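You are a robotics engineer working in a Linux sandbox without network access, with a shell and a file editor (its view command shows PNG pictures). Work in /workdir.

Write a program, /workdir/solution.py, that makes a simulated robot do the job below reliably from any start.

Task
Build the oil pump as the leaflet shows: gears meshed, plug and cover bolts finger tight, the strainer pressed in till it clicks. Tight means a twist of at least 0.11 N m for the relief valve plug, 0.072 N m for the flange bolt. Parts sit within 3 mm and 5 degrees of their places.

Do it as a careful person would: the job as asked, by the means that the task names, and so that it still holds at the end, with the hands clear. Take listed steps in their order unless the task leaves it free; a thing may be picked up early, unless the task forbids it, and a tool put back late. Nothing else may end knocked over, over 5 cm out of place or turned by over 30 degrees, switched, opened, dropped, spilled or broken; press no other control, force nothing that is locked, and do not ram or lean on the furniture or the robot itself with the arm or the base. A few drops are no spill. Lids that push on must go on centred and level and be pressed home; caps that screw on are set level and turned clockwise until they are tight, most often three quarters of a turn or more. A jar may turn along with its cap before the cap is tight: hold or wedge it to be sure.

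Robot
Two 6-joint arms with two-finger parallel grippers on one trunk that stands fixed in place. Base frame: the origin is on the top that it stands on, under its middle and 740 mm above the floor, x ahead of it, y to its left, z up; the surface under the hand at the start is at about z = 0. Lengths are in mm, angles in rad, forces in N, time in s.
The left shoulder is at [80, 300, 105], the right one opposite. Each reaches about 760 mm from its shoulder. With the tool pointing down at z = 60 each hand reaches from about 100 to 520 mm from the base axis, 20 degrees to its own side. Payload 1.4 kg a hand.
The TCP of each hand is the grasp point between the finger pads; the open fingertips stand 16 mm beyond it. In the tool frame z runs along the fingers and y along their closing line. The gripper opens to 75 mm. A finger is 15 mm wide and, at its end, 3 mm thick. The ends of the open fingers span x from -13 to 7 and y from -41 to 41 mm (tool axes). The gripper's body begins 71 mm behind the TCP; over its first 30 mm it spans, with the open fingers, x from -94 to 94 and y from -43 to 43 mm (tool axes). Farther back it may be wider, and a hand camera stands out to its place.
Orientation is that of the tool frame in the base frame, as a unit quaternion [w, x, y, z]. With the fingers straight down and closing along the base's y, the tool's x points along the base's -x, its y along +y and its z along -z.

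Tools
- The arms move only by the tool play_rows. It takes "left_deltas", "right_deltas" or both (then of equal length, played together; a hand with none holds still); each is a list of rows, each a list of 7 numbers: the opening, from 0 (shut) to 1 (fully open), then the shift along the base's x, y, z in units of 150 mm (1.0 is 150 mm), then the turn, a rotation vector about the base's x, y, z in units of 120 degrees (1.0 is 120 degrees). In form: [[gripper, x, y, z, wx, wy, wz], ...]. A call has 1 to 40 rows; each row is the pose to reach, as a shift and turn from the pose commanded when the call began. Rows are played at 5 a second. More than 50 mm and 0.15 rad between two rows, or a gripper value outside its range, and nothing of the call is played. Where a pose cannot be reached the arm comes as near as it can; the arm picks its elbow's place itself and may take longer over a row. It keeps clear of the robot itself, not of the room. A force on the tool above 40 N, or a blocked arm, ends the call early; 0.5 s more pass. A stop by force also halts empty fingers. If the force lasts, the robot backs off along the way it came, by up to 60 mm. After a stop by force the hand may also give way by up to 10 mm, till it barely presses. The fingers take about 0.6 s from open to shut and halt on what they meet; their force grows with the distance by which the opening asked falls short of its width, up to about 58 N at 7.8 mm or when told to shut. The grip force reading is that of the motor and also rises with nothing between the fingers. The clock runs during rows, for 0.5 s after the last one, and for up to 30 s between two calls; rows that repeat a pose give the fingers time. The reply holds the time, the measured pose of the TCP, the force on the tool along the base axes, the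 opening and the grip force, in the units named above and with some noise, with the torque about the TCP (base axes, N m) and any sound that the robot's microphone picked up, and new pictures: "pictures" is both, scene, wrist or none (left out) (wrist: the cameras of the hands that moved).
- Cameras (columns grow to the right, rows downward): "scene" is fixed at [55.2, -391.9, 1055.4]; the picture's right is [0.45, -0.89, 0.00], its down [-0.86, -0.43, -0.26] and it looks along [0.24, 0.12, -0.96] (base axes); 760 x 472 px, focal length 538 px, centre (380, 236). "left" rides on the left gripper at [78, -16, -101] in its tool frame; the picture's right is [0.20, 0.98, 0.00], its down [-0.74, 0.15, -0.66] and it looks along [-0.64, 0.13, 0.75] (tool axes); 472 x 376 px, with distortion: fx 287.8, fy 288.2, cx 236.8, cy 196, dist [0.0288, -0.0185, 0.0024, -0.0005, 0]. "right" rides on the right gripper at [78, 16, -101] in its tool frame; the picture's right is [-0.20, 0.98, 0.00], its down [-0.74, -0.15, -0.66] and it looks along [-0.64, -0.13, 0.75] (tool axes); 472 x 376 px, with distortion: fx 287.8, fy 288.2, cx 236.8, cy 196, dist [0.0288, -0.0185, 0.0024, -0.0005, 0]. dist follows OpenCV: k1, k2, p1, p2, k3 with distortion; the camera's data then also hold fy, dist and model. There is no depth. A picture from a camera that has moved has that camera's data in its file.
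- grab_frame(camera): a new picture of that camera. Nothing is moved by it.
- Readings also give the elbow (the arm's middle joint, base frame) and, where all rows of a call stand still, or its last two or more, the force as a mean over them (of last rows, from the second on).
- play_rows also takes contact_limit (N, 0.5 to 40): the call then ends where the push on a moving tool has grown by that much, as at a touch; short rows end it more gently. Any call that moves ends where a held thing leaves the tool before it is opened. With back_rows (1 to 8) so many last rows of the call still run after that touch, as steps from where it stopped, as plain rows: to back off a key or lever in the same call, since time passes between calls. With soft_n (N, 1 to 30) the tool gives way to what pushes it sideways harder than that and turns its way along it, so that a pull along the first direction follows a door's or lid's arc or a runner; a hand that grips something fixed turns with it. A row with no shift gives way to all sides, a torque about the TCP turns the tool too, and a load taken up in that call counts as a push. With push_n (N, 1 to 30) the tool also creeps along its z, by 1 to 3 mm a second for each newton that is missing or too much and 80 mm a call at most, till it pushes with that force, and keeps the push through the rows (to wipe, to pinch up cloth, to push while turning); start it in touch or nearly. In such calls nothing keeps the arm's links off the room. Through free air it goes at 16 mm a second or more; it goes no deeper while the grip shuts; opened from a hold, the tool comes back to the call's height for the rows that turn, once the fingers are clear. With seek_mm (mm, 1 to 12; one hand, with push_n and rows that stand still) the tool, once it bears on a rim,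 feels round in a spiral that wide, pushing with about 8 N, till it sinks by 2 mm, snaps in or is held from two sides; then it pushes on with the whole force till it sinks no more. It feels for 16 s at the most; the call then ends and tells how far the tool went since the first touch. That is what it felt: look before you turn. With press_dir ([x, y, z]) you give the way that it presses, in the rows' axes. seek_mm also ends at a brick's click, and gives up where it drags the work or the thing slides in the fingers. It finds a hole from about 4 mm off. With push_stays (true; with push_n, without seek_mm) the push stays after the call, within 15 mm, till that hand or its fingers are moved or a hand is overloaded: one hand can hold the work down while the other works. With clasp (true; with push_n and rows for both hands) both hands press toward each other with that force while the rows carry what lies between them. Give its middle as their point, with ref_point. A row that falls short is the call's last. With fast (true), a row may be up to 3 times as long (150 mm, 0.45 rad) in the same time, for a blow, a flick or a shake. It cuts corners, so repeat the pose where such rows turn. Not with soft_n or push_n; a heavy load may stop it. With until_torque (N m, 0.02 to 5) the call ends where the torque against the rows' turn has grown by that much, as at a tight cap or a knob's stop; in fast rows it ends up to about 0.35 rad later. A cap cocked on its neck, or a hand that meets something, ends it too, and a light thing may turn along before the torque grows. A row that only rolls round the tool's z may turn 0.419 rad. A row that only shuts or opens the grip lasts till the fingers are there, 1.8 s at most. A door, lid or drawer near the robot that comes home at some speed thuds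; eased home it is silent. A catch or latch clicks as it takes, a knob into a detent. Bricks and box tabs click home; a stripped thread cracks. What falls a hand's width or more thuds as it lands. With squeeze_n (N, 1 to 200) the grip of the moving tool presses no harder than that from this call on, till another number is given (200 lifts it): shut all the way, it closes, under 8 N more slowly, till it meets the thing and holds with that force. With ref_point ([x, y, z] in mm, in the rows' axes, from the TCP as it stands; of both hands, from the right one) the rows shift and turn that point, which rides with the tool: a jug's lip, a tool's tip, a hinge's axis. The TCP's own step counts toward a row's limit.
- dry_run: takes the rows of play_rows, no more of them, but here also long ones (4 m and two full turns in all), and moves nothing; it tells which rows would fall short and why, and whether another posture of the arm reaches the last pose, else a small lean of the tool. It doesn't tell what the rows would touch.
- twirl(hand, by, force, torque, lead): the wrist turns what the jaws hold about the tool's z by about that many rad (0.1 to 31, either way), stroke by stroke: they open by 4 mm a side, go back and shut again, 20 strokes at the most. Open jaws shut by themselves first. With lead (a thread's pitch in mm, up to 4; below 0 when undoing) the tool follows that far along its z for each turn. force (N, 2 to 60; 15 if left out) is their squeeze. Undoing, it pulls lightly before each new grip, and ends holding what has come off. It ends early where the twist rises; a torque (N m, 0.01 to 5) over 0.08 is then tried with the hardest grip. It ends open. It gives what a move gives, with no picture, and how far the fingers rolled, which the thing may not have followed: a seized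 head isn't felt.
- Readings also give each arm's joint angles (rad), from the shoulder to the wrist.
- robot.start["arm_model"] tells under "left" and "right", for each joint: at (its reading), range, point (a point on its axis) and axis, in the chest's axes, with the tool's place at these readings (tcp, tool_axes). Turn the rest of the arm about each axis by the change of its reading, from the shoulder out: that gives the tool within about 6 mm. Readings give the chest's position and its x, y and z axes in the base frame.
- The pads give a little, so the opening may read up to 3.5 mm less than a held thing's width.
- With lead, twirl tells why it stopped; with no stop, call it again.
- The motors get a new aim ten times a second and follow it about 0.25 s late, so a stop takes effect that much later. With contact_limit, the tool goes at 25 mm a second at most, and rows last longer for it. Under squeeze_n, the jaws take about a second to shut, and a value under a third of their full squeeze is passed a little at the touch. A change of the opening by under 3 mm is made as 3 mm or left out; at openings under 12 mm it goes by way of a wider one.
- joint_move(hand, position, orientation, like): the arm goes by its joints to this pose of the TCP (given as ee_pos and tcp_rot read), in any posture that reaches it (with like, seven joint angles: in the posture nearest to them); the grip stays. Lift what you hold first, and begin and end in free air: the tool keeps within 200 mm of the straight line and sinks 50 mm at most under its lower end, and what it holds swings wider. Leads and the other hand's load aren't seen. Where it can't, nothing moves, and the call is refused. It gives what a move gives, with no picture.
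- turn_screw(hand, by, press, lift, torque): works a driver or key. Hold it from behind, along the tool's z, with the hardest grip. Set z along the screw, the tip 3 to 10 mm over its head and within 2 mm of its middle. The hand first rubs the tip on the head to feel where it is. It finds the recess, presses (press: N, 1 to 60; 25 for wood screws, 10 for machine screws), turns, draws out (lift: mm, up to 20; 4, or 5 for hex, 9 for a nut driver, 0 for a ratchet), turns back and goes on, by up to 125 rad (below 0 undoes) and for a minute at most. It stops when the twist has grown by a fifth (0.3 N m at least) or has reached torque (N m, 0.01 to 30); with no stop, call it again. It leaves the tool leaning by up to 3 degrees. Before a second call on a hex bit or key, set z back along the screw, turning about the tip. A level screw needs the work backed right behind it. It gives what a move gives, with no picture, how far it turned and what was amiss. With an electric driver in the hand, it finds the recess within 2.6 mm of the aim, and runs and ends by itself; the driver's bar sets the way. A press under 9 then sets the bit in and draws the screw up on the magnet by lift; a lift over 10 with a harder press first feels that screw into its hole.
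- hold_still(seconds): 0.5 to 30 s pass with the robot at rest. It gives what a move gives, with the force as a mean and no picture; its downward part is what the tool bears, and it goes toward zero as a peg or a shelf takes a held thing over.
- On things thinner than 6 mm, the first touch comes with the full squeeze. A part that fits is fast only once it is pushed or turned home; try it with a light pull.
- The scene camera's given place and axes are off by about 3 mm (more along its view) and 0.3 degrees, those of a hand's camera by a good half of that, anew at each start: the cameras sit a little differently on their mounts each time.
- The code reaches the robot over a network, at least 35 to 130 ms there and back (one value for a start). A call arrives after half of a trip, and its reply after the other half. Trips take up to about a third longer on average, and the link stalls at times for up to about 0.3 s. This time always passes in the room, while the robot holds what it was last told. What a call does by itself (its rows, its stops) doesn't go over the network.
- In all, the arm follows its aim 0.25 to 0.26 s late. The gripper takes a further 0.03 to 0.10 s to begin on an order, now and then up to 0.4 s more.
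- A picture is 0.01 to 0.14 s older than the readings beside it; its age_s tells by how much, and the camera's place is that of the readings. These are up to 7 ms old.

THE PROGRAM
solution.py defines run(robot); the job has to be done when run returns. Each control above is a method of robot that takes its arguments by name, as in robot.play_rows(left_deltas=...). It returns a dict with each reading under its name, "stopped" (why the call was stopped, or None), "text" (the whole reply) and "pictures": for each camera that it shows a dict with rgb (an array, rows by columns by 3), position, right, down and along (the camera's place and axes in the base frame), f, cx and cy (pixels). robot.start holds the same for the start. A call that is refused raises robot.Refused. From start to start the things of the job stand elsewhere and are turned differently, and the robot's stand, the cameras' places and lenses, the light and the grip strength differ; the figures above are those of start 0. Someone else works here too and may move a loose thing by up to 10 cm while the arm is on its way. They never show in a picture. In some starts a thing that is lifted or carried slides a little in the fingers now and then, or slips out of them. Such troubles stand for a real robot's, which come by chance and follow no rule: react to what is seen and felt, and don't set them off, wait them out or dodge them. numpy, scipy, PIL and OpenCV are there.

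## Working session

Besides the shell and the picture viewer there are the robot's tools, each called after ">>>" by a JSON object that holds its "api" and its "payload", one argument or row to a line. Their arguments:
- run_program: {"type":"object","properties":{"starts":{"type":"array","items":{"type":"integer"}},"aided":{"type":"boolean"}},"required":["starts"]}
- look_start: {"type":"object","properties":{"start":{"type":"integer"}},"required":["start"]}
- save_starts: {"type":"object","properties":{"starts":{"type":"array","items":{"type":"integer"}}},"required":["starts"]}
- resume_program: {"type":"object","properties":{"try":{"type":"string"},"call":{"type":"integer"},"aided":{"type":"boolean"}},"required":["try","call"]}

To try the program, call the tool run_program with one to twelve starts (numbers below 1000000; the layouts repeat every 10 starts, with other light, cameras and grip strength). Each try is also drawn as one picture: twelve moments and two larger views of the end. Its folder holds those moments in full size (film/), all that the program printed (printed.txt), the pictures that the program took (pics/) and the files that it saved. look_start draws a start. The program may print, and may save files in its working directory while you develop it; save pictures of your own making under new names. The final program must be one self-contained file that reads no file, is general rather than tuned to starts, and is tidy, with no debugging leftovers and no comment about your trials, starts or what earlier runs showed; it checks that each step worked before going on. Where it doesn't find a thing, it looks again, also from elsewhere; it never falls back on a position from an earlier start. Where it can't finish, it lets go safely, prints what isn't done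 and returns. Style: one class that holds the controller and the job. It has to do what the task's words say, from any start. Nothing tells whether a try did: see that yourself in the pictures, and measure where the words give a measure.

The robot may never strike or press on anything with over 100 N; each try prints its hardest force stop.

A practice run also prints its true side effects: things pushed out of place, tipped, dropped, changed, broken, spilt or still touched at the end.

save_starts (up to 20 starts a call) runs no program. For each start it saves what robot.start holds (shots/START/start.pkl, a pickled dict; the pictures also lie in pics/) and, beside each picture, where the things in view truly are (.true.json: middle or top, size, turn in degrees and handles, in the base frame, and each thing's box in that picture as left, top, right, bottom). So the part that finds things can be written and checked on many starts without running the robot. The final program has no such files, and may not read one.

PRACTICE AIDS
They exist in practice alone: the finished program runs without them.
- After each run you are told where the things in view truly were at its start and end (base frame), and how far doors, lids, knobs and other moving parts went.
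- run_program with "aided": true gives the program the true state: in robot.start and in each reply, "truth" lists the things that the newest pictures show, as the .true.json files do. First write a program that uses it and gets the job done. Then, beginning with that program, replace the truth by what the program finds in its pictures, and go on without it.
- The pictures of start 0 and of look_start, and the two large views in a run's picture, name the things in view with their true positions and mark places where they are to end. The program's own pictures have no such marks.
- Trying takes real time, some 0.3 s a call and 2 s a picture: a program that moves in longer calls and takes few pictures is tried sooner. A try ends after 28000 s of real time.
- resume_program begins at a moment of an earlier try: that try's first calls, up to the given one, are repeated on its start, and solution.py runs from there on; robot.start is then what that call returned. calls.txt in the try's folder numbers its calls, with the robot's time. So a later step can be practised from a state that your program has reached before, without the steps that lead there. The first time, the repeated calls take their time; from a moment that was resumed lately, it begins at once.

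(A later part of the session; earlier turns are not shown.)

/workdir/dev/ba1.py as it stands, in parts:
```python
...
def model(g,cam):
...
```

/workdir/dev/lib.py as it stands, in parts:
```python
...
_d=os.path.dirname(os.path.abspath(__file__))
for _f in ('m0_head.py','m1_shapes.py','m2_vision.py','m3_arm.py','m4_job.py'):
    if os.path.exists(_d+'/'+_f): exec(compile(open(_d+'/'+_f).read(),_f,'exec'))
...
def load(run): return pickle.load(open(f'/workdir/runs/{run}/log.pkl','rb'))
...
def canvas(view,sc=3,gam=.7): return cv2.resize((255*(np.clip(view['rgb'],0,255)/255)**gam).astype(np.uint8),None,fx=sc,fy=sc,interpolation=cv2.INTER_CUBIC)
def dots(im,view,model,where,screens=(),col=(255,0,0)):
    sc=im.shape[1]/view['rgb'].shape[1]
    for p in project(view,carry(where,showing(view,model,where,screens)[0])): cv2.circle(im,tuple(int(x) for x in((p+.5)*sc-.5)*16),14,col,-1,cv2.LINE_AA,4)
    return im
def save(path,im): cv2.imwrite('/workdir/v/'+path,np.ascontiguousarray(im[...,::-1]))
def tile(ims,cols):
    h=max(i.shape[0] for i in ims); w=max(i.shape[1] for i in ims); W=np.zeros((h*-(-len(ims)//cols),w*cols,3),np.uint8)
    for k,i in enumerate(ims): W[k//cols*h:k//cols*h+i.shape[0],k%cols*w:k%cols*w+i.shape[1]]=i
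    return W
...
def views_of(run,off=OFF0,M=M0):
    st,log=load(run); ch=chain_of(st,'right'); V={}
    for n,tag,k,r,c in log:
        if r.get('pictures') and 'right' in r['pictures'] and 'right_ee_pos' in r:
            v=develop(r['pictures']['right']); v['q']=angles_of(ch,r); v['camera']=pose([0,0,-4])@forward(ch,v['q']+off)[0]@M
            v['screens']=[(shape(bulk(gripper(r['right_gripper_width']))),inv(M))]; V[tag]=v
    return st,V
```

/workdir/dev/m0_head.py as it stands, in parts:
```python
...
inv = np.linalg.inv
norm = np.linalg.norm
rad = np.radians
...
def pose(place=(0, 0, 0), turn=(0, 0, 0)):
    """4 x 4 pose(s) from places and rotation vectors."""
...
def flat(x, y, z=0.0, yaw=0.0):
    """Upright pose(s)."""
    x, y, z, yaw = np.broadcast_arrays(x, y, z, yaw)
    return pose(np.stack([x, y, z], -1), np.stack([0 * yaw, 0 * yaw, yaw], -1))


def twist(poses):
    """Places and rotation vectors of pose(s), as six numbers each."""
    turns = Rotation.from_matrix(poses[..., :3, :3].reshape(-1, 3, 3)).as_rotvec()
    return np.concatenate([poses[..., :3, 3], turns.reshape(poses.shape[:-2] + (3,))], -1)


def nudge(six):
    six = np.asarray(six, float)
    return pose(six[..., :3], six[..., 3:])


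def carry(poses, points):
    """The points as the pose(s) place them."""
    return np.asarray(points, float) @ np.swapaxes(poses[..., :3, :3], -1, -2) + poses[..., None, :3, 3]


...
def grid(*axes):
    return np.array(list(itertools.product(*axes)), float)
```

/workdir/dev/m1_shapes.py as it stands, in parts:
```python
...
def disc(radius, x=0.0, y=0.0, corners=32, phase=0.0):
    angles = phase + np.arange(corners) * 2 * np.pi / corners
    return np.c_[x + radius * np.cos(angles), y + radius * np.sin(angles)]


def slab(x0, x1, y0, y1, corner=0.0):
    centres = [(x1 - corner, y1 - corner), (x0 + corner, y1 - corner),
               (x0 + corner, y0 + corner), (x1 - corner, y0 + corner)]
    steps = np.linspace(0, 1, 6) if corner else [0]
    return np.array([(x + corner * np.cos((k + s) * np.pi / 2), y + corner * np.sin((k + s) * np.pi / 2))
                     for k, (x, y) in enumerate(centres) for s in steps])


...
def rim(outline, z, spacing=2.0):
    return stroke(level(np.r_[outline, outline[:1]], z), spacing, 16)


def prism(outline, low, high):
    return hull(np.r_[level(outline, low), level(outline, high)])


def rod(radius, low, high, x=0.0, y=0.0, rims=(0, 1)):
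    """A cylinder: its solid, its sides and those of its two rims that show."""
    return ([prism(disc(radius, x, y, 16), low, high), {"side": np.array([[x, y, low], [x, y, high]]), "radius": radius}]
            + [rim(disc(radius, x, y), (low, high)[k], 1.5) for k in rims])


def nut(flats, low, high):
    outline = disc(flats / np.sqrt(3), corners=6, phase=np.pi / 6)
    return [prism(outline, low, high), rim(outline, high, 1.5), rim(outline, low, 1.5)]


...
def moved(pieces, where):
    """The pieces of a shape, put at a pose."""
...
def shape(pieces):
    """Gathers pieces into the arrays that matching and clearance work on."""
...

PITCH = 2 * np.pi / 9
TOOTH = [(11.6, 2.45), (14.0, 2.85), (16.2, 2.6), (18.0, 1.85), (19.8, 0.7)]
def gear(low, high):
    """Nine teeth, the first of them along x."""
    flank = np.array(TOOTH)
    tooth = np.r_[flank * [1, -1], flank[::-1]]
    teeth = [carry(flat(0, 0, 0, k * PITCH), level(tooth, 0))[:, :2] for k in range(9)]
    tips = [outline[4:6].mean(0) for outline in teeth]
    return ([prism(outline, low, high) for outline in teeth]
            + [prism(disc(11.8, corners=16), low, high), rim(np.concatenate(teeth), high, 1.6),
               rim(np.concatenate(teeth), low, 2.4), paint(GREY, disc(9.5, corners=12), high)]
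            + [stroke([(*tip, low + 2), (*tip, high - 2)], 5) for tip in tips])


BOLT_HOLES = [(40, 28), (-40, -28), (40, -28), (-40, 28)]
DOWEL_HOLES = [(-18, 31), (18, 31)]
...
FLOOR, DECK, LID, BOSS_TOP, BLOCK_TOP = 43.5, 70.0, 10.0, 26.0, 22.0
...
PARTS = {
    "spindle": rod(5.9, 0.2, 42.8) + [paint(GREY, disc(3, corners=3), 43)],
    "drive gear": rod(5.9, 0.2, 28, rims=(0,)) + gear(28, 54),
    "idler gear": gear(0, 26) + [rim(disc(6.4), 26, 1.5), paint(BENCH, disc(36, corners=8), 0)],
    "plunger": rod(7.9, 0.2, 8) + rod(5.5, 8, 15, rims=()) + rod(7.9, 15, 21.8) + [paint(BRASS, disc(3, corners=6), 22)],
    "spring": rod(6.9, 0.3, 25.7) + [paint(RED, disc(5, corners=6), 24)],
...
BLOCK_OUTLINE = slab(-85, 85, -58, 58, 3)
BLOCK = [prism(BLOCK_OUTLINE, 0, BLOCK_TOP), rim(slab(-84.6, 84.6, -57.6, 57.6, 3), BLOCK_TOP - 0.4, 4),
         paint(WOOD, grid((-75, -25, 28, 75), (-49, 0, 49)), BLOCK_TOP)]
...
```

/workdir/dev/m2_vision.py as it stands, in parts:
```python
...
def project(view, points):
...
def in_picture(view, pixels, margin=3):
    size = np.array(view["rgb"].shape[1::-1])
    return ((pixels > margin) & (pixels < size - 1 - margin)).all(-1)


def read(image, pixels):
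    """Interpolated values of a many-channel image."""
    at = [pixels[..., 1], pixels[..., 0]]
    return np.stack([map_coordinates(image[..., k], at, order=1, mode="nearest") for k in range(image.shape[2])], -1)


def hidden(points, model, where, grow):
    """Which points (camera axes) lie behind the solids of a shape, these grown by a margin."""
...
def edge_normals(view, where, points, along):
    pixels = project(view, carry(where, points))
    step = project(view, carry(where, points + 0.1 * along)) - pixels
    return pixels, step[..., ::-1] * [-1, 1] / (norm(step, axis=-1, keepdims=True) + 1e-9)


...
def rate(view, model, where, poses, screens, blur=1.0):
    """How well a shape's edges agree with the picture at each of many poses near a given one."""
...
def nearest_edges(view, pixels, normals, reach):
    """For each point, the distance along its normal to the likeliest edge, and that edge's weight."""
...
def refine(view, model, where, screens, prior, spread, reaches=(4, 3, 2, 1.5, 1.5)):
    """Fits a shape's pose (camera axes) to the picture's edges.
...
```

View /workdir/v/a.png

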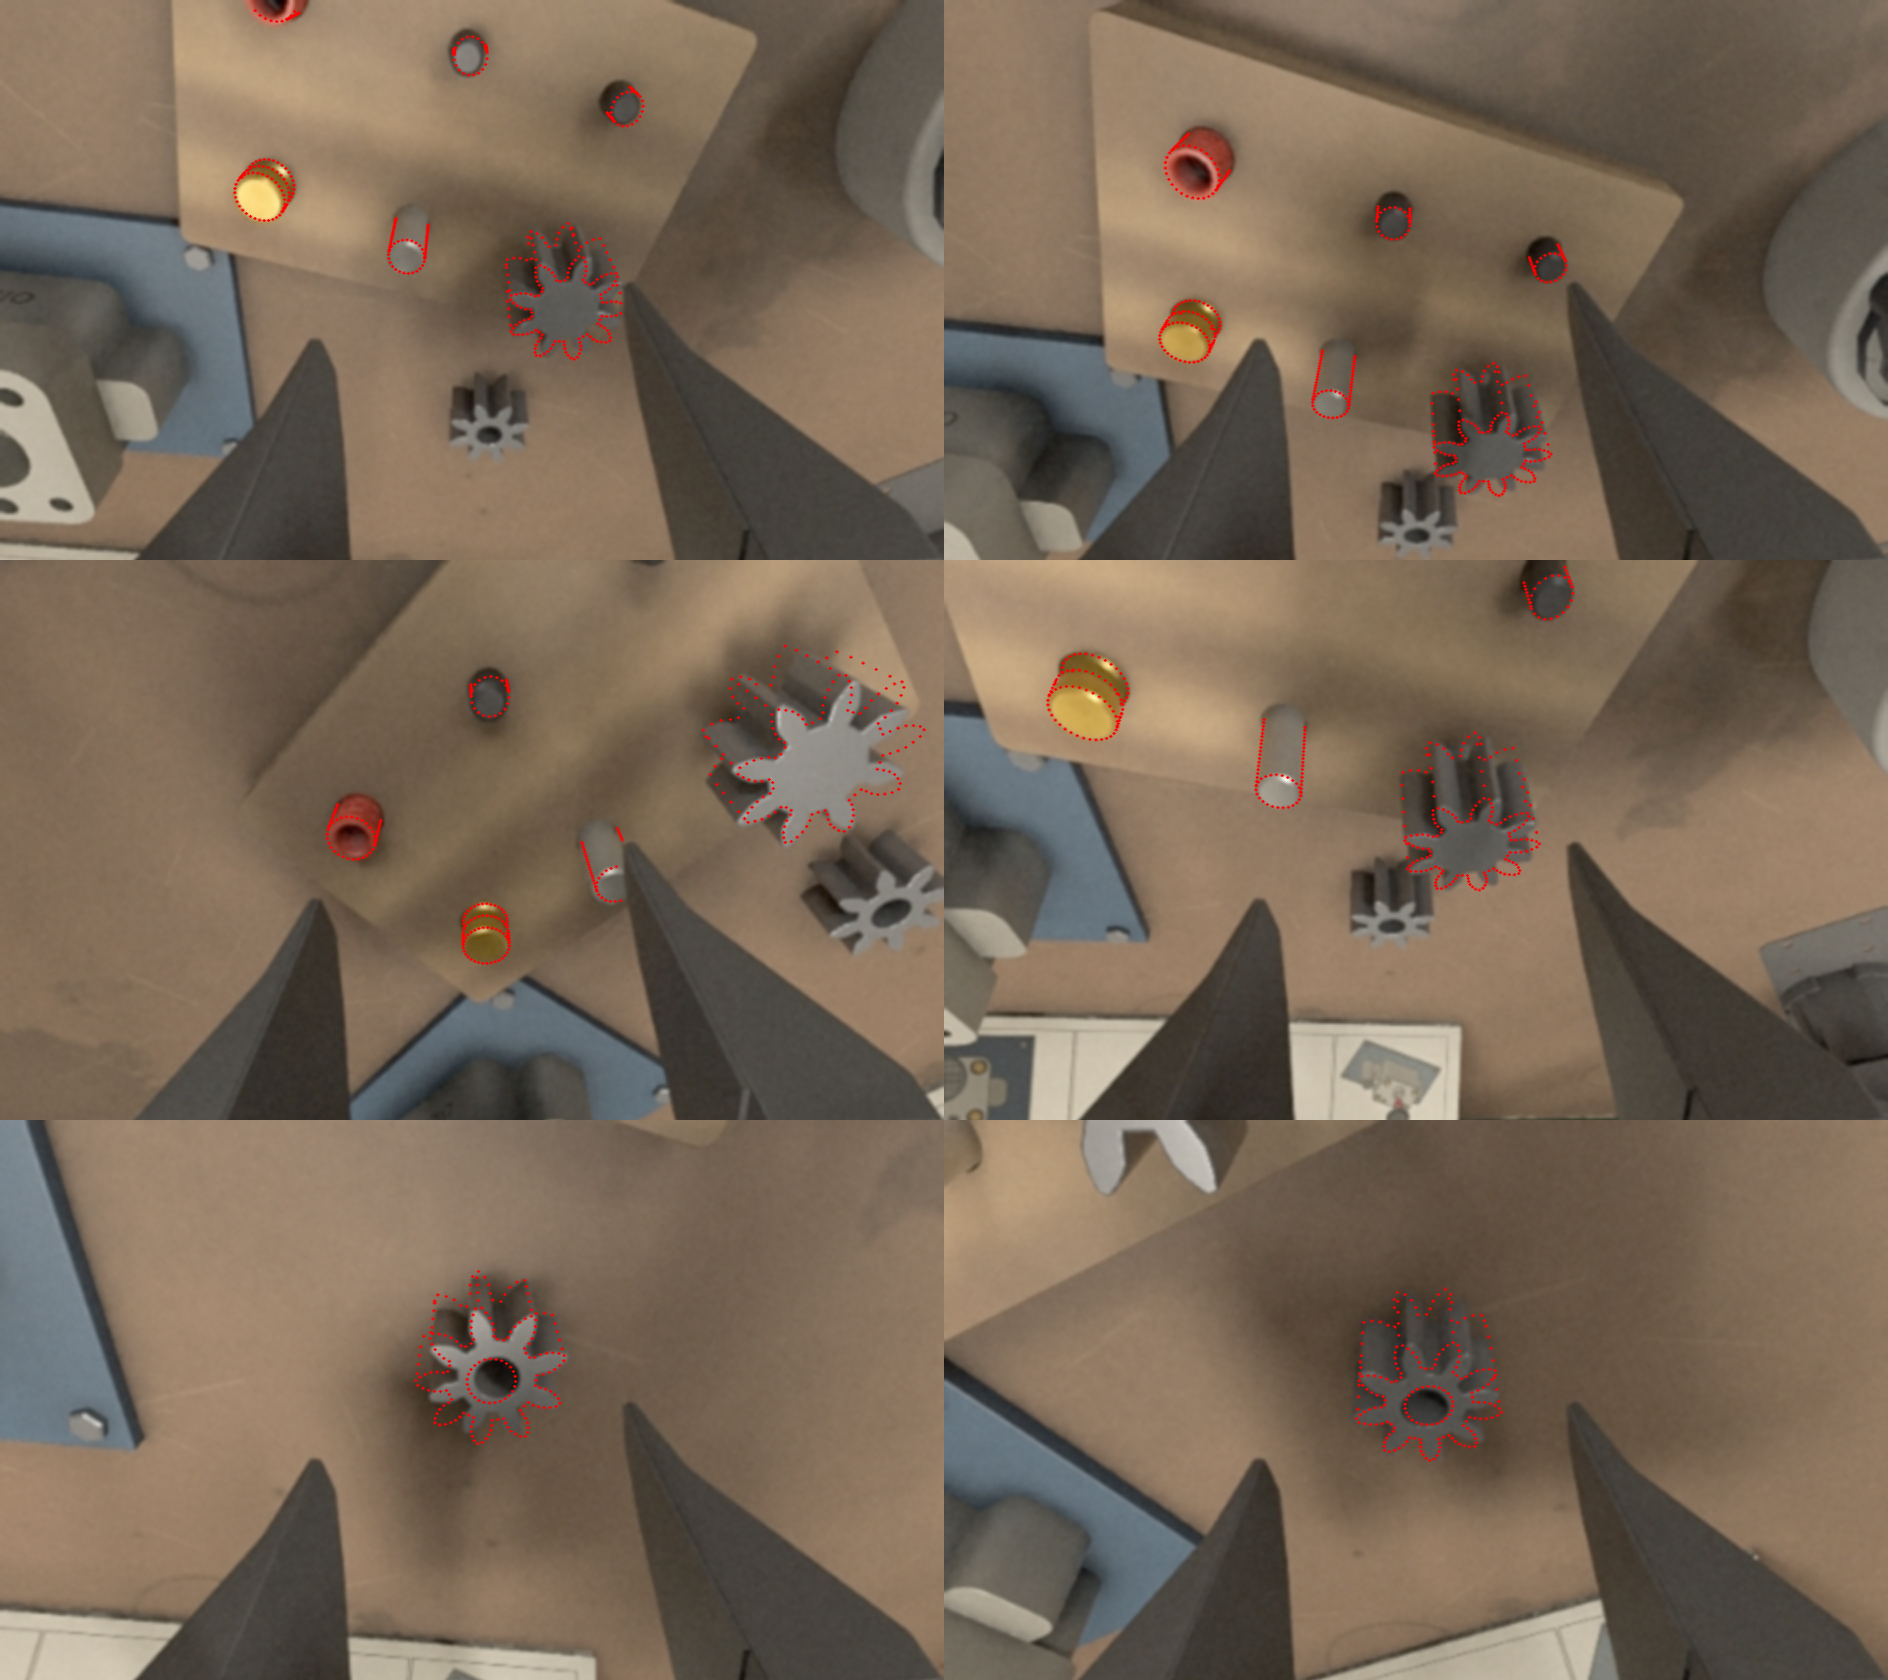

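View /workdir/v/b.png

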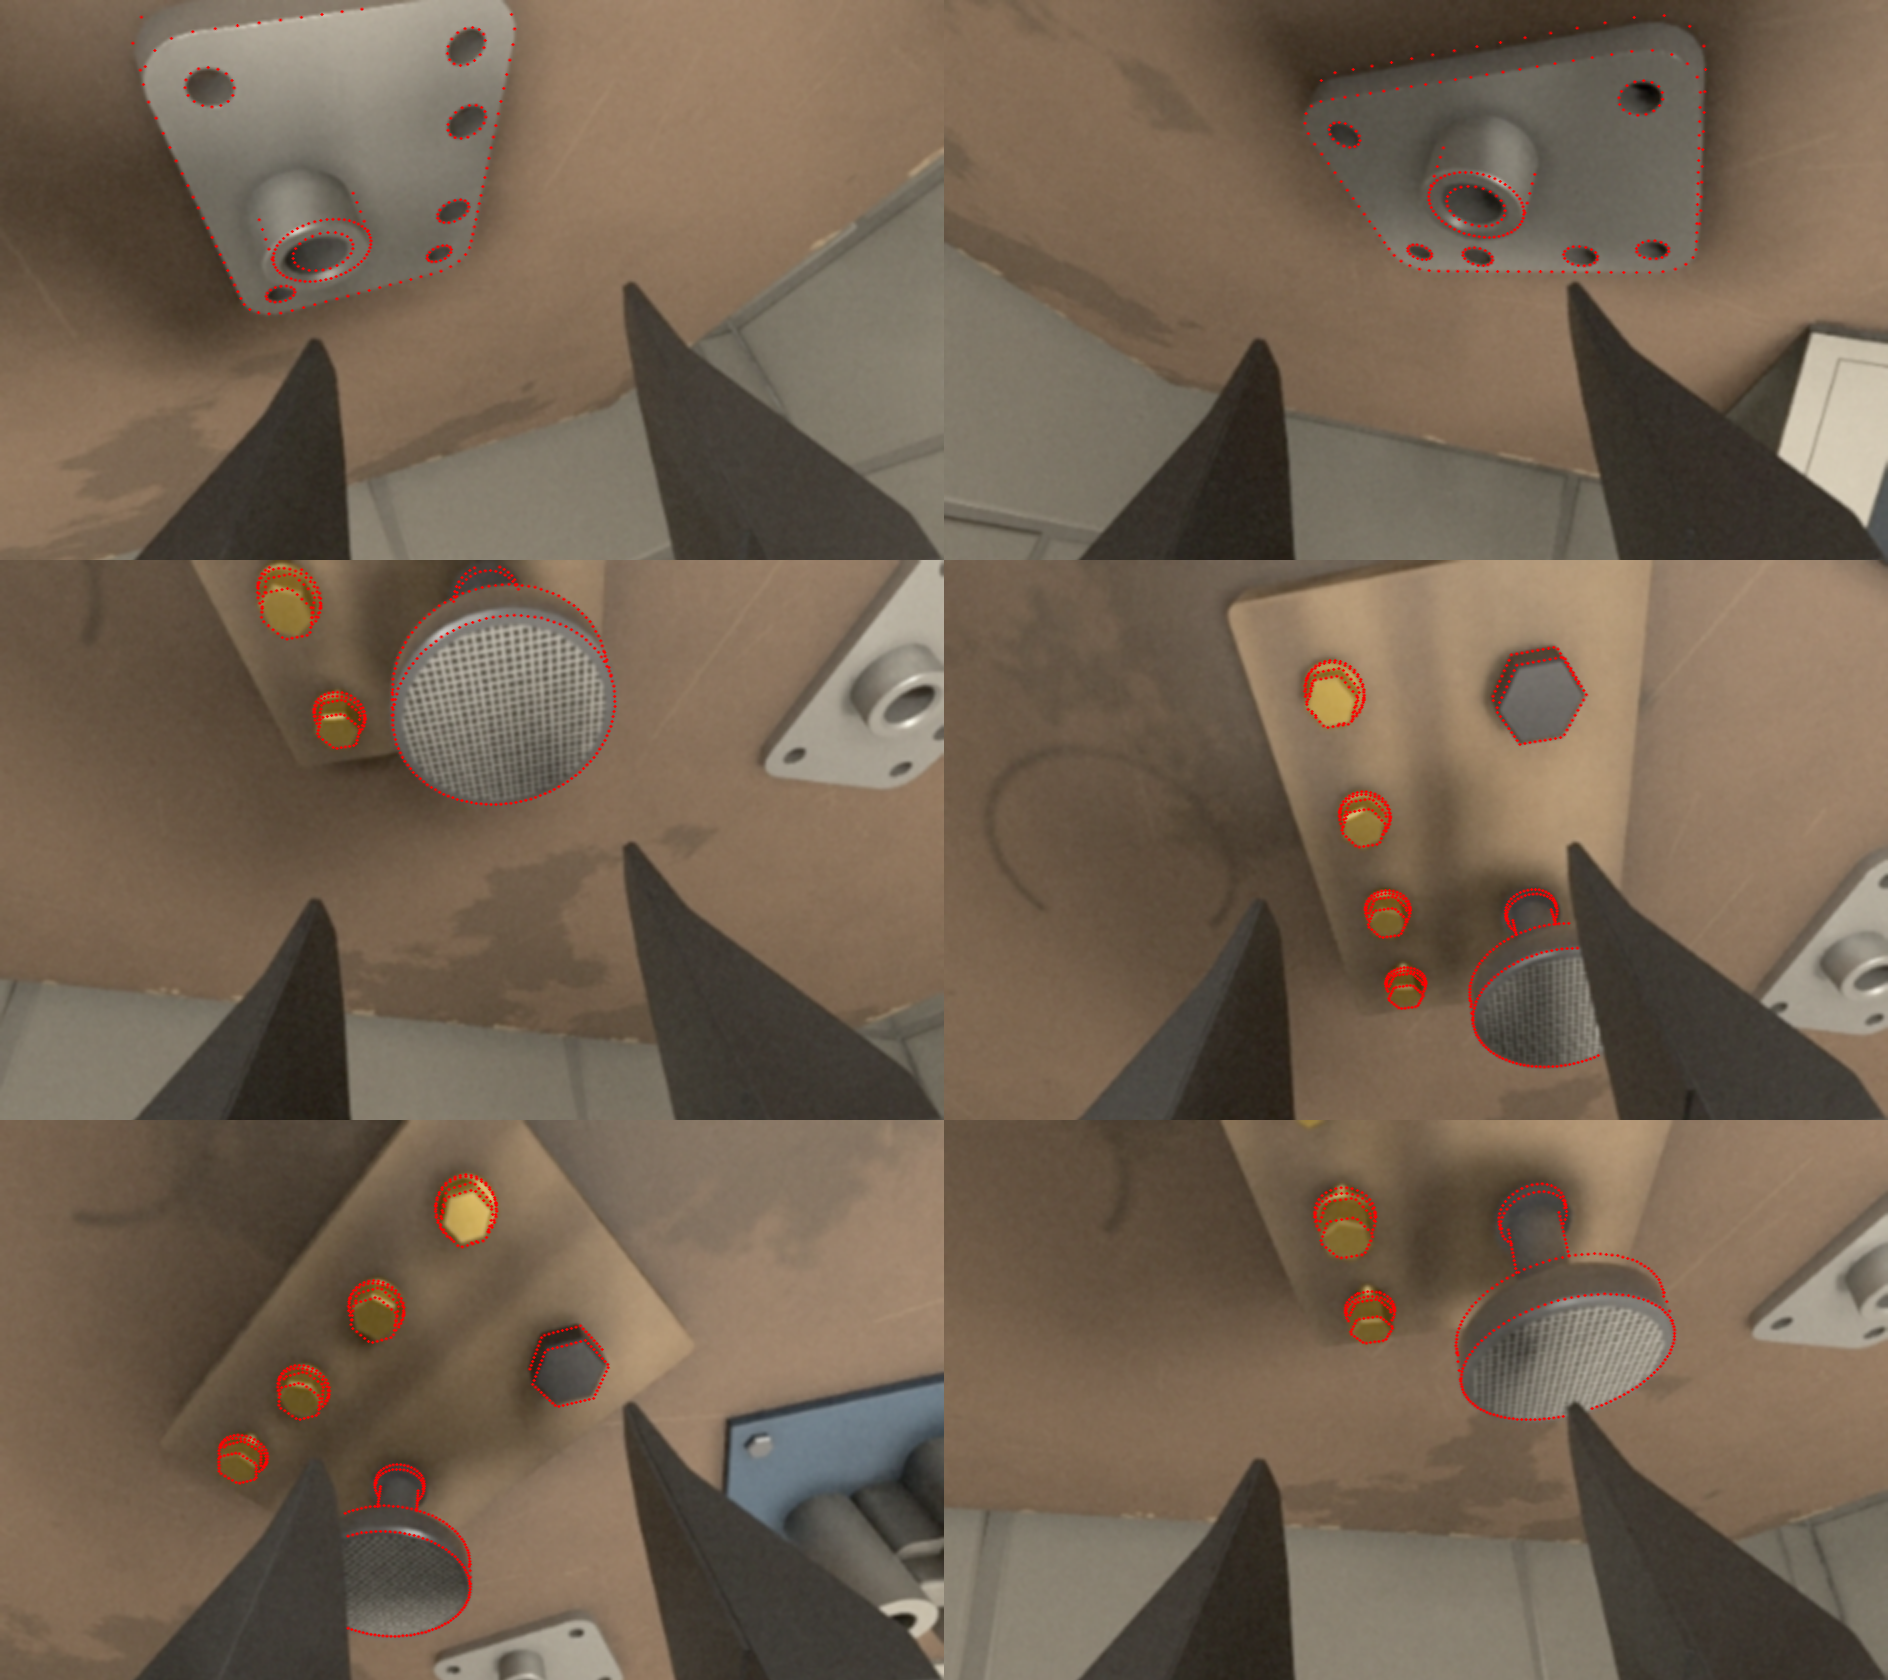

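```bash
cd /workdir/dev; cat > fitshape.py <<'E'
import lib
from lib import *
_stroke=lib.stroke; CNT={'l':None,'i':0}
def stroke2(path,spacing,least=1):
    if CNT['l'] is None: return _stroke(path,spacing,least)
    if CNT['i']>=len(CNT['l']): CNT['l'].append(len(_stroke(path,spacing,least)['points']))
    n=CNT['l'][CNT['i']]; CNT['i']+=1
    return _stroke(path,1e9,n)
lib.stroke=stroke2; stroke=stroke2
def allpts(model,where):
    points, along = [model["points"]], [model["along"]]
    for (low, high), radius in model["sides"]:
        axis = (high - low) / norm(high - low); toward = inv(where)[:3, 3] - low; toward -= axis * (toward @ axis)
        near = min(radius / norm(toward), 1.0); toward /= norm(toward)
        for side in (1, -1):
            out = radius * (near * toward + side * np.sqrt(1 - near ** 2) * np.cross(axis, toward))
            line = _stroke([low + out, high + out], 1e9, 6); points.append(line["points"]); along.append(line["along"])
    return np.concatenate(points), np.concatenate(along)
def fit(build,g,views,poses,reaches=(3,3,2,2,1.5,1.5),spread=[10,10,10,.03,.03,.3],gs=1.5):
    names=list(g); n=len(names); g0=dict(g); CNT['l']=[]
    def mk(g): CNT['i']=0; return shape(build(**g))
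    P0=[p.copy() for p in poses]; m=len(views)
    for R in reaches:
        S=mk(g); Sd=[mk(dict(g,**{k:g[k]+.02})) for k in names]; Js=[];rs=[];ws=[]
        for j,(v,P) in enumerate(zip(views,poses)):
            X,A=allpts(S,P); pl=carry(P,X); keep=in_picture(v,project(v,pl))&~hidden(pl,S,P,-.35)
            for sc,at in v['screens']: keep&=~hidden(pl,sc,at,.6)
            px,nn=edge_normals(v,P,X[keep],A[keep]); gap,w=nearest_edges(v,px,nn,R); Jm=np.zeros((len(px),n+6*m))
            for i,s in enumerate(Sd): Jm[:,i]=((project(v,carry(P,allpts(s,P)[0][keep]))-px)*nn).sum(1)/.02
            for i in range(6):
                e=np.zeros(6); e[i]=1e-4; Jm[:,n+6*j+i]=((project(v,carry(P@nudge(e),X[keep]))-px)*nn).sum(1)/1e-4
            Js.append(Jm); rs.append(gap); ws.append(w)
        Jm=np.concatenate(Js); r=np.concatenate(rs); w=np.concatenate(ws); sp=np.r_[[gs]*n,list(spread)*m]
        x0=np.r_[[g[k]-g0[k] for k in names],np.concatenate([twist(inv(a)@b) for a,b in zip(P0,poses)])]; d=np.zeros(len(sp))
        for _ in range(5):
            t=w/(1+((r-Jm@d)/(.3*R))**2)/.36; H=Jm.T*t@Jm+np.diag(sp**-2.); d=np.linalg.solve(H,Jm.T*t@r-x0/sp**2)
        for i,k in enumerate(names): g[k]+=d[i]
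        for j in range(m): poses[j]=poses[j]@nudge(d[n+6*j:n+6*j+6])
    sd=np.sqrt(np.diag(inv(H))); print({k:f'{g[k]:.2f}±{sd[i]:.2f}' for i,k in enumerate(names)},'share',np.mean(np.minimum(2*w,1)*(abs(r-Jm@d)<.8)).round(2))
    S=mk(g); CNT['l']=None; return S
def crop(v,S,P,sc=5,w=130,h=110,at=(0,0,10),raw=False):
    c=project(v,carry(P,[at]))[0]; x=int(np.clip(c[0]-w/2,0,472-w)); y=int(np.clip(c[1]-h/2,0,376-h))
    im=canvas(v,sc)
    if not raw: im=dots(im,v,S,P,v['screens'])
    return im[y*sc:(y+h)*sc,x*sc:(x+w)*sc]
E
cat > t3.py <<'E'
from fitshape import *
st,V=views_of('005_start0'); F=pickle.load(open('fits.pkl','rb')); ims=[]
def cover(lid,bx,by,r,ri,top,hb,hd,w,h,c):
    FL=slab(-w,w,-h,h,c)
    return ([prism(FL,0,lid),rim(FL,lid,3),rim(FL,0,4),rim(disc(ri,bx,by),top)]+rod(r,lid,top,bx,by)+[rim(disc(hb,*at),lid) for at in BOLT_HOLES]+[rim(disc(hd,*at),lid) for at in DOWEL_HOLES])
tg=['c0','c1','c2','c3']; vs=[V[t] for t in tg]; P=[F[t] for t in tg]
for t in('k0','k1','k4','k5','k6'):
    v=V[t]; p=F[t]@inv(flat(453,-411,0,rad(-14)))@flat(601,-254,0,rad(-34)); S=shape(PARTS['cover']); G=p@flat(*grid(np.arange(-8,8.1,2),np.arange(-8,8.1,2),[-4,0,4],[-.03,0,.03]).T)
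    vs.append(v); P.append(refine(v,S,G[rate(v,S,p,G,v['screens']).argmax()],v['screens'],p,[10,10,10,.02,.02,.1])[0])
S=fit(cover,dict(lid=8.,bx=0.,by=-15.,r=14.,ri=8.5,top=26.,hb=4.6,hd=5.4,w=52.,h=40.,c=12.3),vs,P)
ims+=[crop(vs[i],S,P[i],3,216,183) for i in(0,1,2)]
def gr(r0,w0,w1,w2,w3,w4,r4,hole=None,hh=26):
    lib.TOOTH=[(r0,w0),(14.,w1),(16.2,w2),(18.,w3),(r4,w4)]
    return gear(0,hh)+([rim(disc(hole),hh,1.5)] if hole else [])
vs=[];P=[]; S=shape(PARTS['idler gear'])
for t in ('b9','b10','b0','b3','b4','b6','b8','b5'):
    v=V[t]; p=inv(v['camera'])@flat(221,6,-6,rad(-65)); G=p@flat(*grid(np.arange(-6,6.1,1.5),np.arange(-6,6.1,1.5),[-2,0,2],[-.05,0,.05]).T)
    f,q,n=refine(v,S,G[rate(v,S,p,G,v['screens']).argmax()],v['screens'],p,[10,10,3,.01,.01,.1]); print(t,twist(inv(p)@f),q); vs.append(v); P.append(f)
S=fit(gr,dict(r0=11.6,w0=2.45,w1=2.85,w2=2.6,w3=1.85,w4=.7,r4=19.8,hole=6.4),vs,P,spread=[10,10,1,.01,.01,.3])
ims+=[crop(vs[i],S,P[i],7,93,78,(0,0,13)) for i in(0,1,4)]
S2=shape(gr(11.6,2.45,2.85,2.6,1.85,.7,19.8))
vs=[V[t] for t in ('b0','b1','b2','b3','b4','b6','b8')]; P=[F[t]@pose([-50,28,34]) for t in ('b0','b1','b2','b3','b4','b6','b8')]
for i,(v,p) in enumerate(zip(vs,P)):
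    G=p@flat(*grid(np.arange(-3,3.1,1),np.arange(-3,3.1,1),[-2,0,2],np.arange(-.35,.35,.04)).T); P[i]=G[rate(v,S2,p,G,v['screens']).argmax()]; print(twist(inv(p)@P[i]))
S=fit(gr,dict(r0=11.6,w0=2.45,w1=2.85,w2=2.6,w3=1.85,w4=.7,r4=19.8,hh=26.),vs,P,spread=[10,10,1,.01,.01,.3])
ims+=[crop(vs[i],S,P[i],5,130,110,(0,0,13)) for i in(0,4,5)]
save('a.png',tile(ims,3))
E
python3 t3.py
```

```text
{'lid': '7.83±0.07', 'bx': '0.37±0.07', 'by': '-15.72±0.06', 'r': '13.91±0.03', 'ri': '8.11±0.05', 'top': '24.64±0.09', 'hb': '4.38±0.03', 'hd': '5.21±0.04', 'w': '52.08±0.05', 'h': '40.06±0.05', 'c': '12.24±0.14'} share 0.85
b9 [-2.03 -1.88  7.9   0.01  0.   -0.07] 0.35400467672772523
b10 [-3.29  2.09  0.99  0.   -0.    0.03] 0.33984148461547625
b0 [-2.12  0.93  2.86  0.01  0.01 -0.09] 0.46444361895259806
b3 [-0.72  0.29  1.52  0.    0.   -0.06] 0.45291649906534276
b4 [-0.6  -0.21  2.86  0.02  0.   -0.16] 0.4318809583534633
b6 [-3.16  3.24  1.61  0.   -0.   -0.05] 0.48560424045101697
b8 [-1.67  0.89  0.64  0.   -0.01 -0.14] 0.3664523425630813
b5 [-4.95  1.73 -1.59  0.01  0.   -0.07] 0.4605007007429242
{'r0': '12.12±0.11', 'w0': '2.75±0.12', 'w1': '2.68±0.08', 'w2': '2.80±0.07', 'w3': '2.30±0.08', 'w4': '1.17±0.12', 'r4': '20.56±0.08', 'hole': '5.64±0.07'} share 0.47
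[-0.    0.    2.    0.    0.   -0.07]
[ 1.    1.    2.    0.   -0.   -0.15]
[ 1.    1.    2.    0.   -0.   -0.11]
[ 0.    0.    2.    0.   -0.   -0.11]
[ 2.    1.    2.    0.   -0.   -0.15]
[ 0.   -0.    2.    0.   -0.   -0.11]
[-1.   -2.    2.    0.    0.    0.05]
{'r0': '12.44±0.09', 'w0': '2.38±0.11', 'w1': '2.66±0.06', 'w2': '2.75±0.06', 'w3': '2.31±0.07', 'w4': '1.32±0.11', 'r4': '20.30±0.07', 'hh': '25.32±0.17'} share 0.47
```

View /workdir/v/a.png

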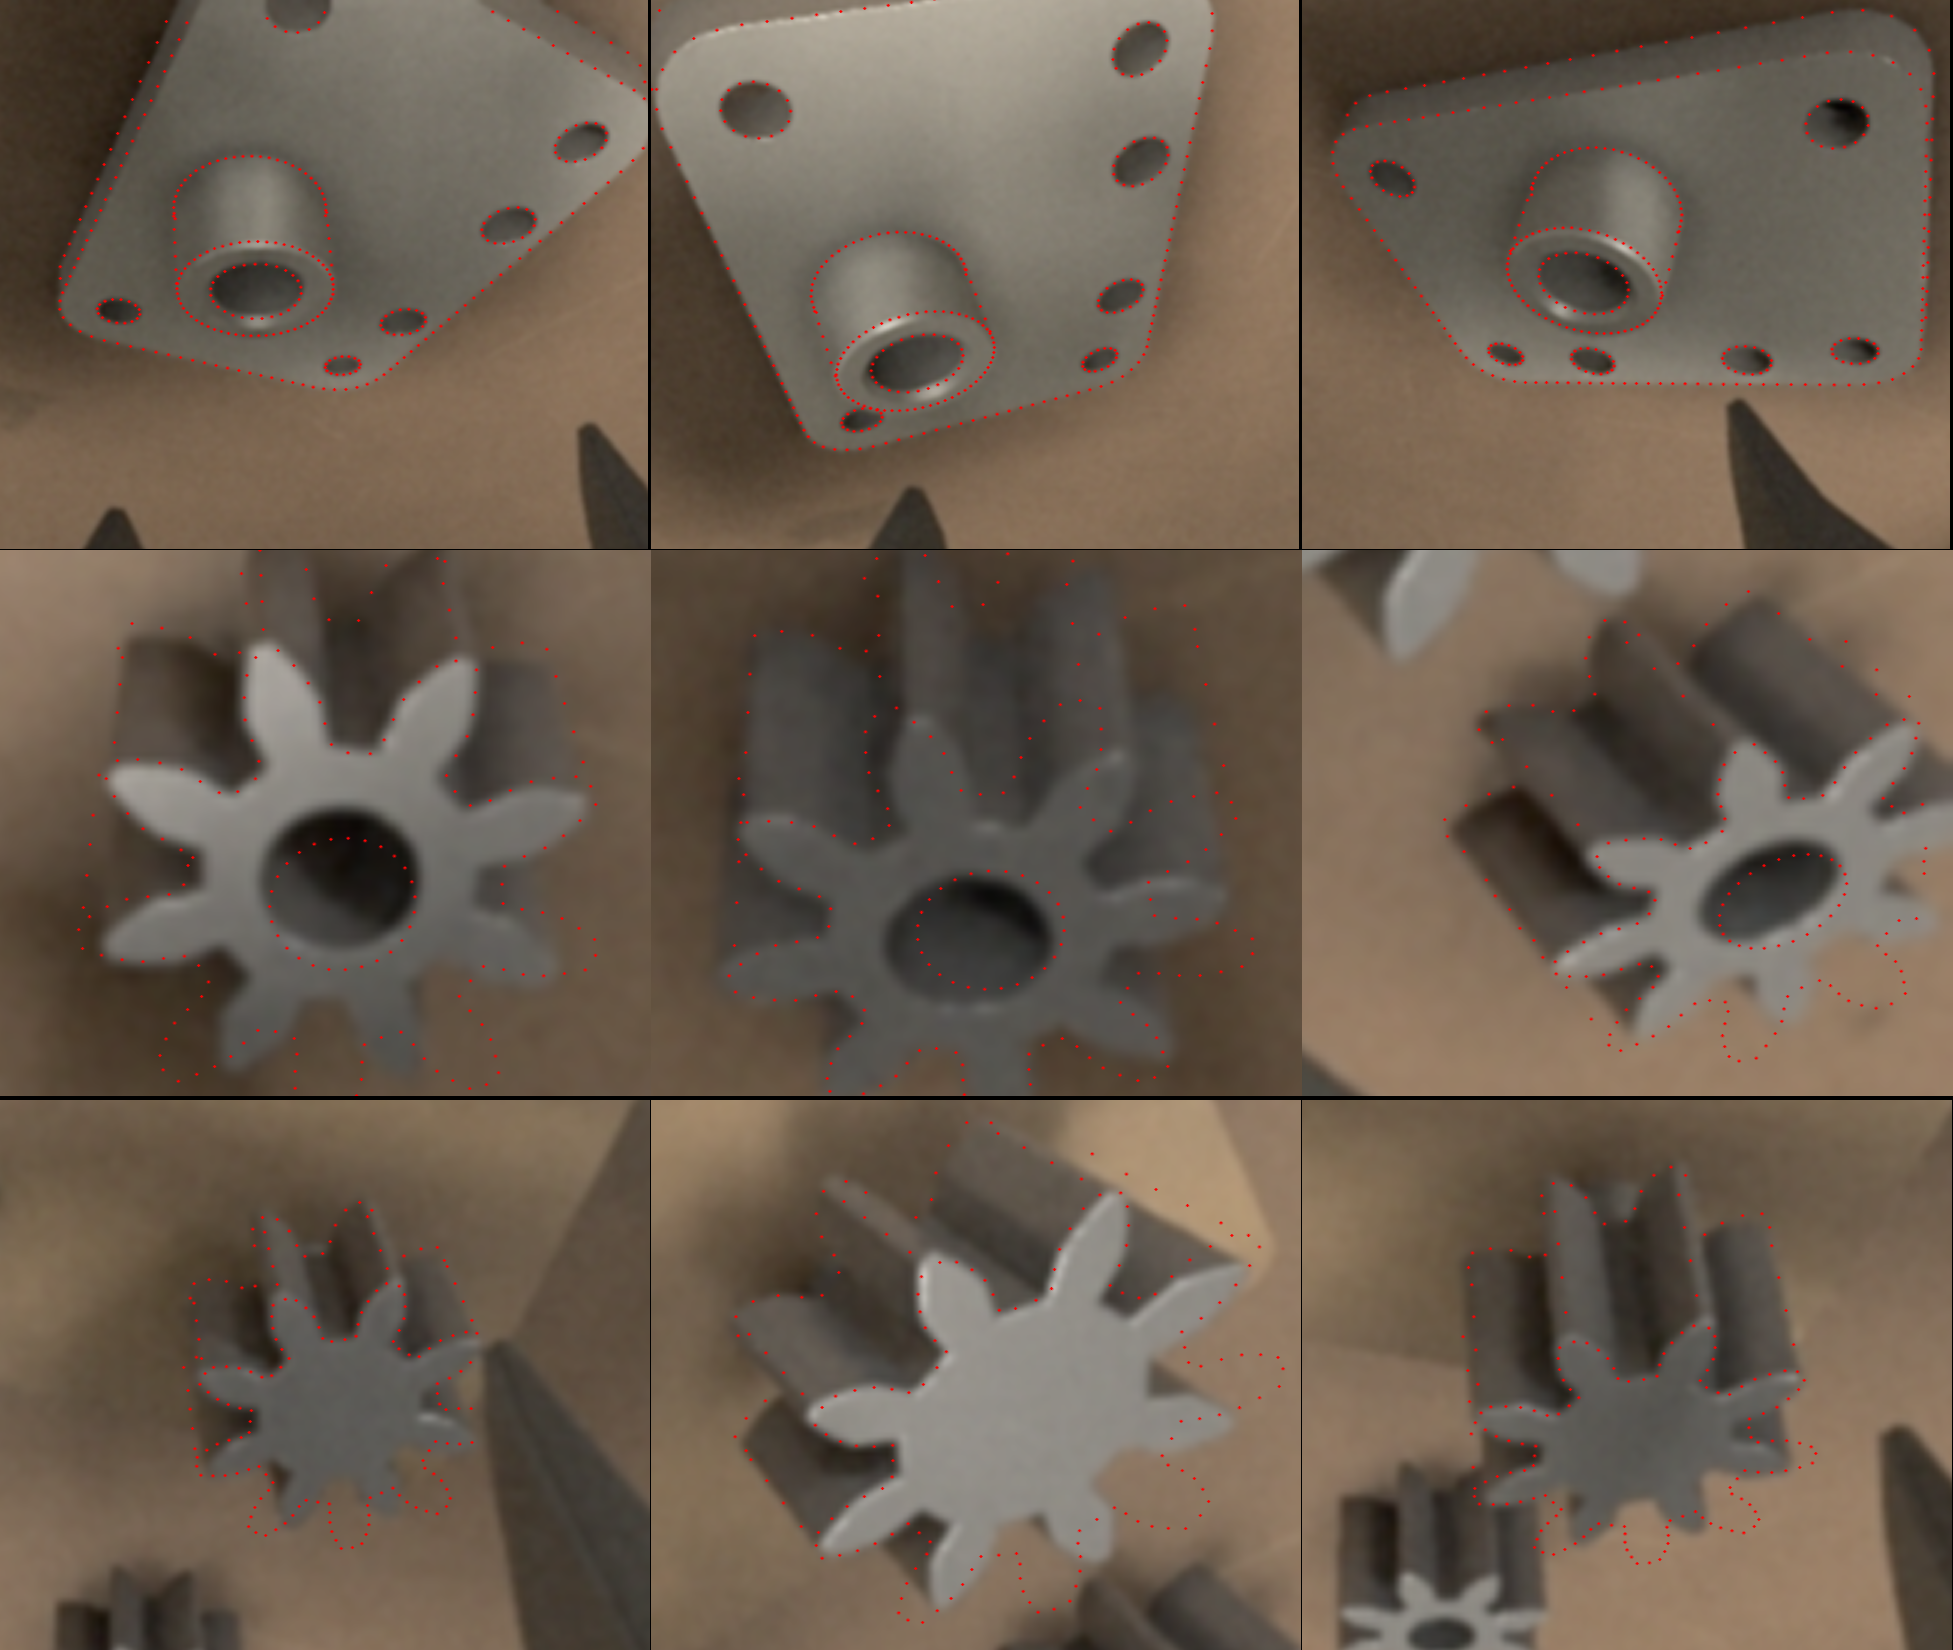

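```bash
cd /workdir/dev; python3 - <<'E'
s=open('m1_shapes.py').read()
s=s.replace("PITCH = 2 * np.pi / 9","PITCH = 2 * np.pi / 8").replace("Nine teeth","Eight teeth").replace("for k in range(9)]","for k in range(8)]")
s=s.replace("rim(slab(-84.6, 84.6, -57.6, 57.6, 3), BLOCK_TOP - 0.4, 4)","rim(BLOCK_OUTLINE, BLOCK_TOP, 4)")
open('m1_shapes.py','w').write(s)
s=open('lib.py').read().replace("pose([0,0,-4])","pose([0,0,2])"); open('lib.py','w').write(s)
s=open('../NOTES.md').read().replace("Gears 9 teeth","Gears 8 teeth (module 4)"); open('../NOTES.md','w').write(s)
E
python3 t2.py >/dev/null
cat > t3.py <<'E'
from fitshape import *
st,V=views_of('005_start0'); F=pickle.load(open('fits.pkl','rb')); ims=[]
def gr(r0,w0,w1,w2,w3,w4,r4,hole=None,hh=26):
    lib.TOOTH=[(r0,w0),(14.,w1),(16.2,w2),(18.,w3),(r4,w4)]
    return gear(0,hh)+([rim(disc(hole),hh,1.5)] if hole else [])
vs=[];P=[]; S=shape(PARTS['idler gear'])
for t in ('b9','b10','b0','b3','b4','b6','b8','b5'):
    v=V[t]; p=inv(v['camera'])@flat(221,6,0,rad(-65)); G=p@flat(*grid(np.arange(-6,6.1,1.5),np.arange(-6,6.1,1.5),[-2,0,2],np.arange(-.4,.4,.05)).T)
    f,q,n=refine(v,S,G[rate(v,S,p,G,v['screens']).argmax()],v['screens'],p,[10,10,3,.01,.01,.5]); print(t,twist(inv(p)@f),q); vs.append(v); P.append(f)
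S=fit(gr,dict(r0=11.,w0=2.45,w1=2.85,w2=2.6,w3=1.85,w4=.7,r4=19.8,hole=6.4),vs,P,spread=[10,10,1,.01,.01,.3])
ims+=[crop(vs[i],S,P[i],7,93,78,(0,0,13)) for i in(0,1,4)]
S2=shape(gr(11.6,2.45,2.85,2.6,1.85,.7,19.8))
vs=[V[t] for t in ('b0','b1','b2','b3','b4','b6','b8')]; P=[F[t]@pose([-50,28,34]) for t in ('b0','b1','b2','b3','b4','b6','b8')]
for i,(v,p) in enumerate(zip(vs,P)):
    G=p@flat(*grid(np.arange(-3,3.1,1),np.arange(-3,3.1,1),[-2,0,2],np.arange(-.4,.4,.04)).T); P[i]=G[rate(v,S2,p,G,v['screens']).argmax()]; print(twist(inv(p)@P[i]))
S=fit(gr,dict(r0=11.,w0=2.45,w1=2.85,w2=2.6,w3=1.85,w4=.7,r4=19.8,hh=26.),vs,P,spread=[10,10,1,.01,.01,.3])
ims+=[crop(vs[i],S,P[i],5,130,110,(0,0,13)) for i in(0,4,5)]
def blk(w,h,c,top): O=slab(-w,w,-h,h,c); return [prism(O,0,top),rim(O,top,4),rim(O,0,6)]
def pb(w,h,c,top,sr,st,pr,pt,p1,p2,pw,qr,qt,qi,dr,dt,gz):
    return (blk(w,h,c,top)+rod(sr,top,st,5,28)+rod(pr,p2,pt,55,28)+rod(pw,p1,p2,55,28,rims=())+rod(pr,14,p1,55,28)+rod(qr,top,qt,55,-30)+[rim(disc(qi,55,-30),qt)]+rod(dr,top,dt,-50,-30)+rod(dr,top,dt,0,-30)+moved(gear(0,26),pose([-50,28,gz])))
tg=[f'b{i}' for i in range(9)]; vs=[V[t] for t in tg]; P=[F[t] for t in tg]
S=fit(pb,dict(w=85.,h=58.,c=3.,top=22.,sr=5.9,st=50.5,pr=7.9,pt=35.7,p1=23.,p2=29.,pw=5.5,qr=6.9,qt=37.5,qi=4.6,dr=4.9,dt=33.5,gz=34.),vs,P)
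ims+=[crop(vs[i],S,P[i],4,162,137,(30,0,30)) for i in(1,6,7)]
save('a.png',tile(ims,3)); ims=[]
def kb(w,h,c,top,pf,p0,pt,fr,f0,f1,bf,bt,bs,cr,c1,tr,hr,h0,h1,mr):
    p=blk(w,h,c,top)+moved(nut(pf,p0,pt),pose([-50,25,0]))
    for k,x in enumerate((-60,-20,20,60)): p+=moved(rod(bs,top,f0)+rod(fr,f0,f1)+nut(bf,f1,bt),flat(x,-33,0,rad(17*k)))
    return p+rod(cr,22.5,c1,35,22)+rod(tr,c1,h0,35,22,rims=())+rod(hr,h0,h1,35,22)+[rim(disc(mr,35,22),79)]
tg=[f'k{i}' for i in range(7)]; vs=[V[t] for t in tg]; P=[F[t] for t in tg]
S=fit(kb,dict(w=85.,h=58.,c=3.,top=22.,pf=22.,p0=27.,pt=37.,fr=8.5,f0=29.,f1=31.,bf=13.,bt=38.,bs=3.9,cr=10.,c1=26.,tr=7.7,hr=28.3,h0=68.,h1=78.,mr=25.5),vs,P)
ims+=[crop(vs[i],S,P[i],4,236,160,(10,0,40),raw=r) for i in(2,5,6) for r in (0,1)]
save('b.png',tile(ims,2))
E
python3 t3.py
```

```text
b9 [-2.71  0.01  0.52 -0.    0.01  0.01] 0.7768106039026265
b10 [-2.2   2.87  0.98  0.01  0.01 -0.01] 0.7525884345943129
b0 [-3.86  4.64 -3.07  0.01  0.   -0.01] 0.9414753585009924
b3 [-2.7   5.34 -2.98  0.    0.   -0.01] 0.9074378570789445
b4 [-2.69  4.08 -3.25  0.    0.01 -0.01] 0.8540297530195411
b6 [-5.09  7.81 -1.84  0.01  0.01 -0.01] 0.8901032878158879
b8 [-1.95  2.68 -2.45  0.    0.01 -0.01] 0.8576570782952024
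b5 [-6.76  3.5  -4.16  0.01  0.    0.  ] 0.9482681534481595
{'r0': '10.94±0.06', 'w0': '2.57±0.07', 'w1': '2.87±0.06', 'w2': '2.63±0.06', 'w3': '1.95±0.06', 'w4': '0.75±0.10', 'r4': '20.20±0.06', 'hole': '6.31±0.04'} share 0.93
[ 0.  0.  0. -0. -0. -0.]
[-0.  0.  0.  0.  0. -0.]
[-1.  1. -2. -0. -0. -0.]
[-1.  2. -2.  0. -0. -0.]
[-0.  0.  0.  0. -0. -0.]
[-1.  2. -2. -0. -0. -0.]
[ 0.  0.  0.  0. -0. -0.]
{'r0': '10.89±0.06', 'w0': '2.45±0.06', 'w1': '2.85±0.05', 'w2': '2.63±0.05', 'w3': '1.88±0.06', 'w4': '0.80±0.08', 'r4': '20.07±0.06', 'hh': '25.16±0.13'} share 0.89
{'w': '85.16±0.04', 'h': '58.08±0.03', 'c': '4.02±0.32', 'top': '21.22±0.23', 'sr': '5.96±0.03', 'st': '49.73±0.24', 'pr': '7.81±0.02', 'pt': '34.83±0.24', 'p1': '24.03±0.27', 'p2': '28.76±0.25', 'pw': '7.48±0.09', 'qr': '6.85±0.03', 'qt': '37.33±0.25', 'qi': '5.41±0.04', 'dr': '5.15±0.02', 'dt': '32.43±0.24', 'gz': '33.01±0.23'} share 0.78
{'w': '84.94±0.05', 'h': '57.94±0.04', 'c': '3.75±0.56', 'top': '20.97±0.10', 'pf': '22.16±0.06', 'p0': '24.38±0.19', 'pt': '35.54±0.10', 'fr': '8.18±0.02', 'f0': '27.47±0.09', 'f1': '29.61±0.08', 'bf': '13.17±0.04', 'bt': '36.24±0.07', 'bs': '4.84±0.08', 'cr': '11.54±0.03', 'c1': '26.24±0.12', 'tr': '7.92±0.14', 'hr': '28.54±0.02', 'h0': '68.38±0.07', 'h1': '77.54±0.05', 'mr': '25.61±0.04'} share 0.79
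```

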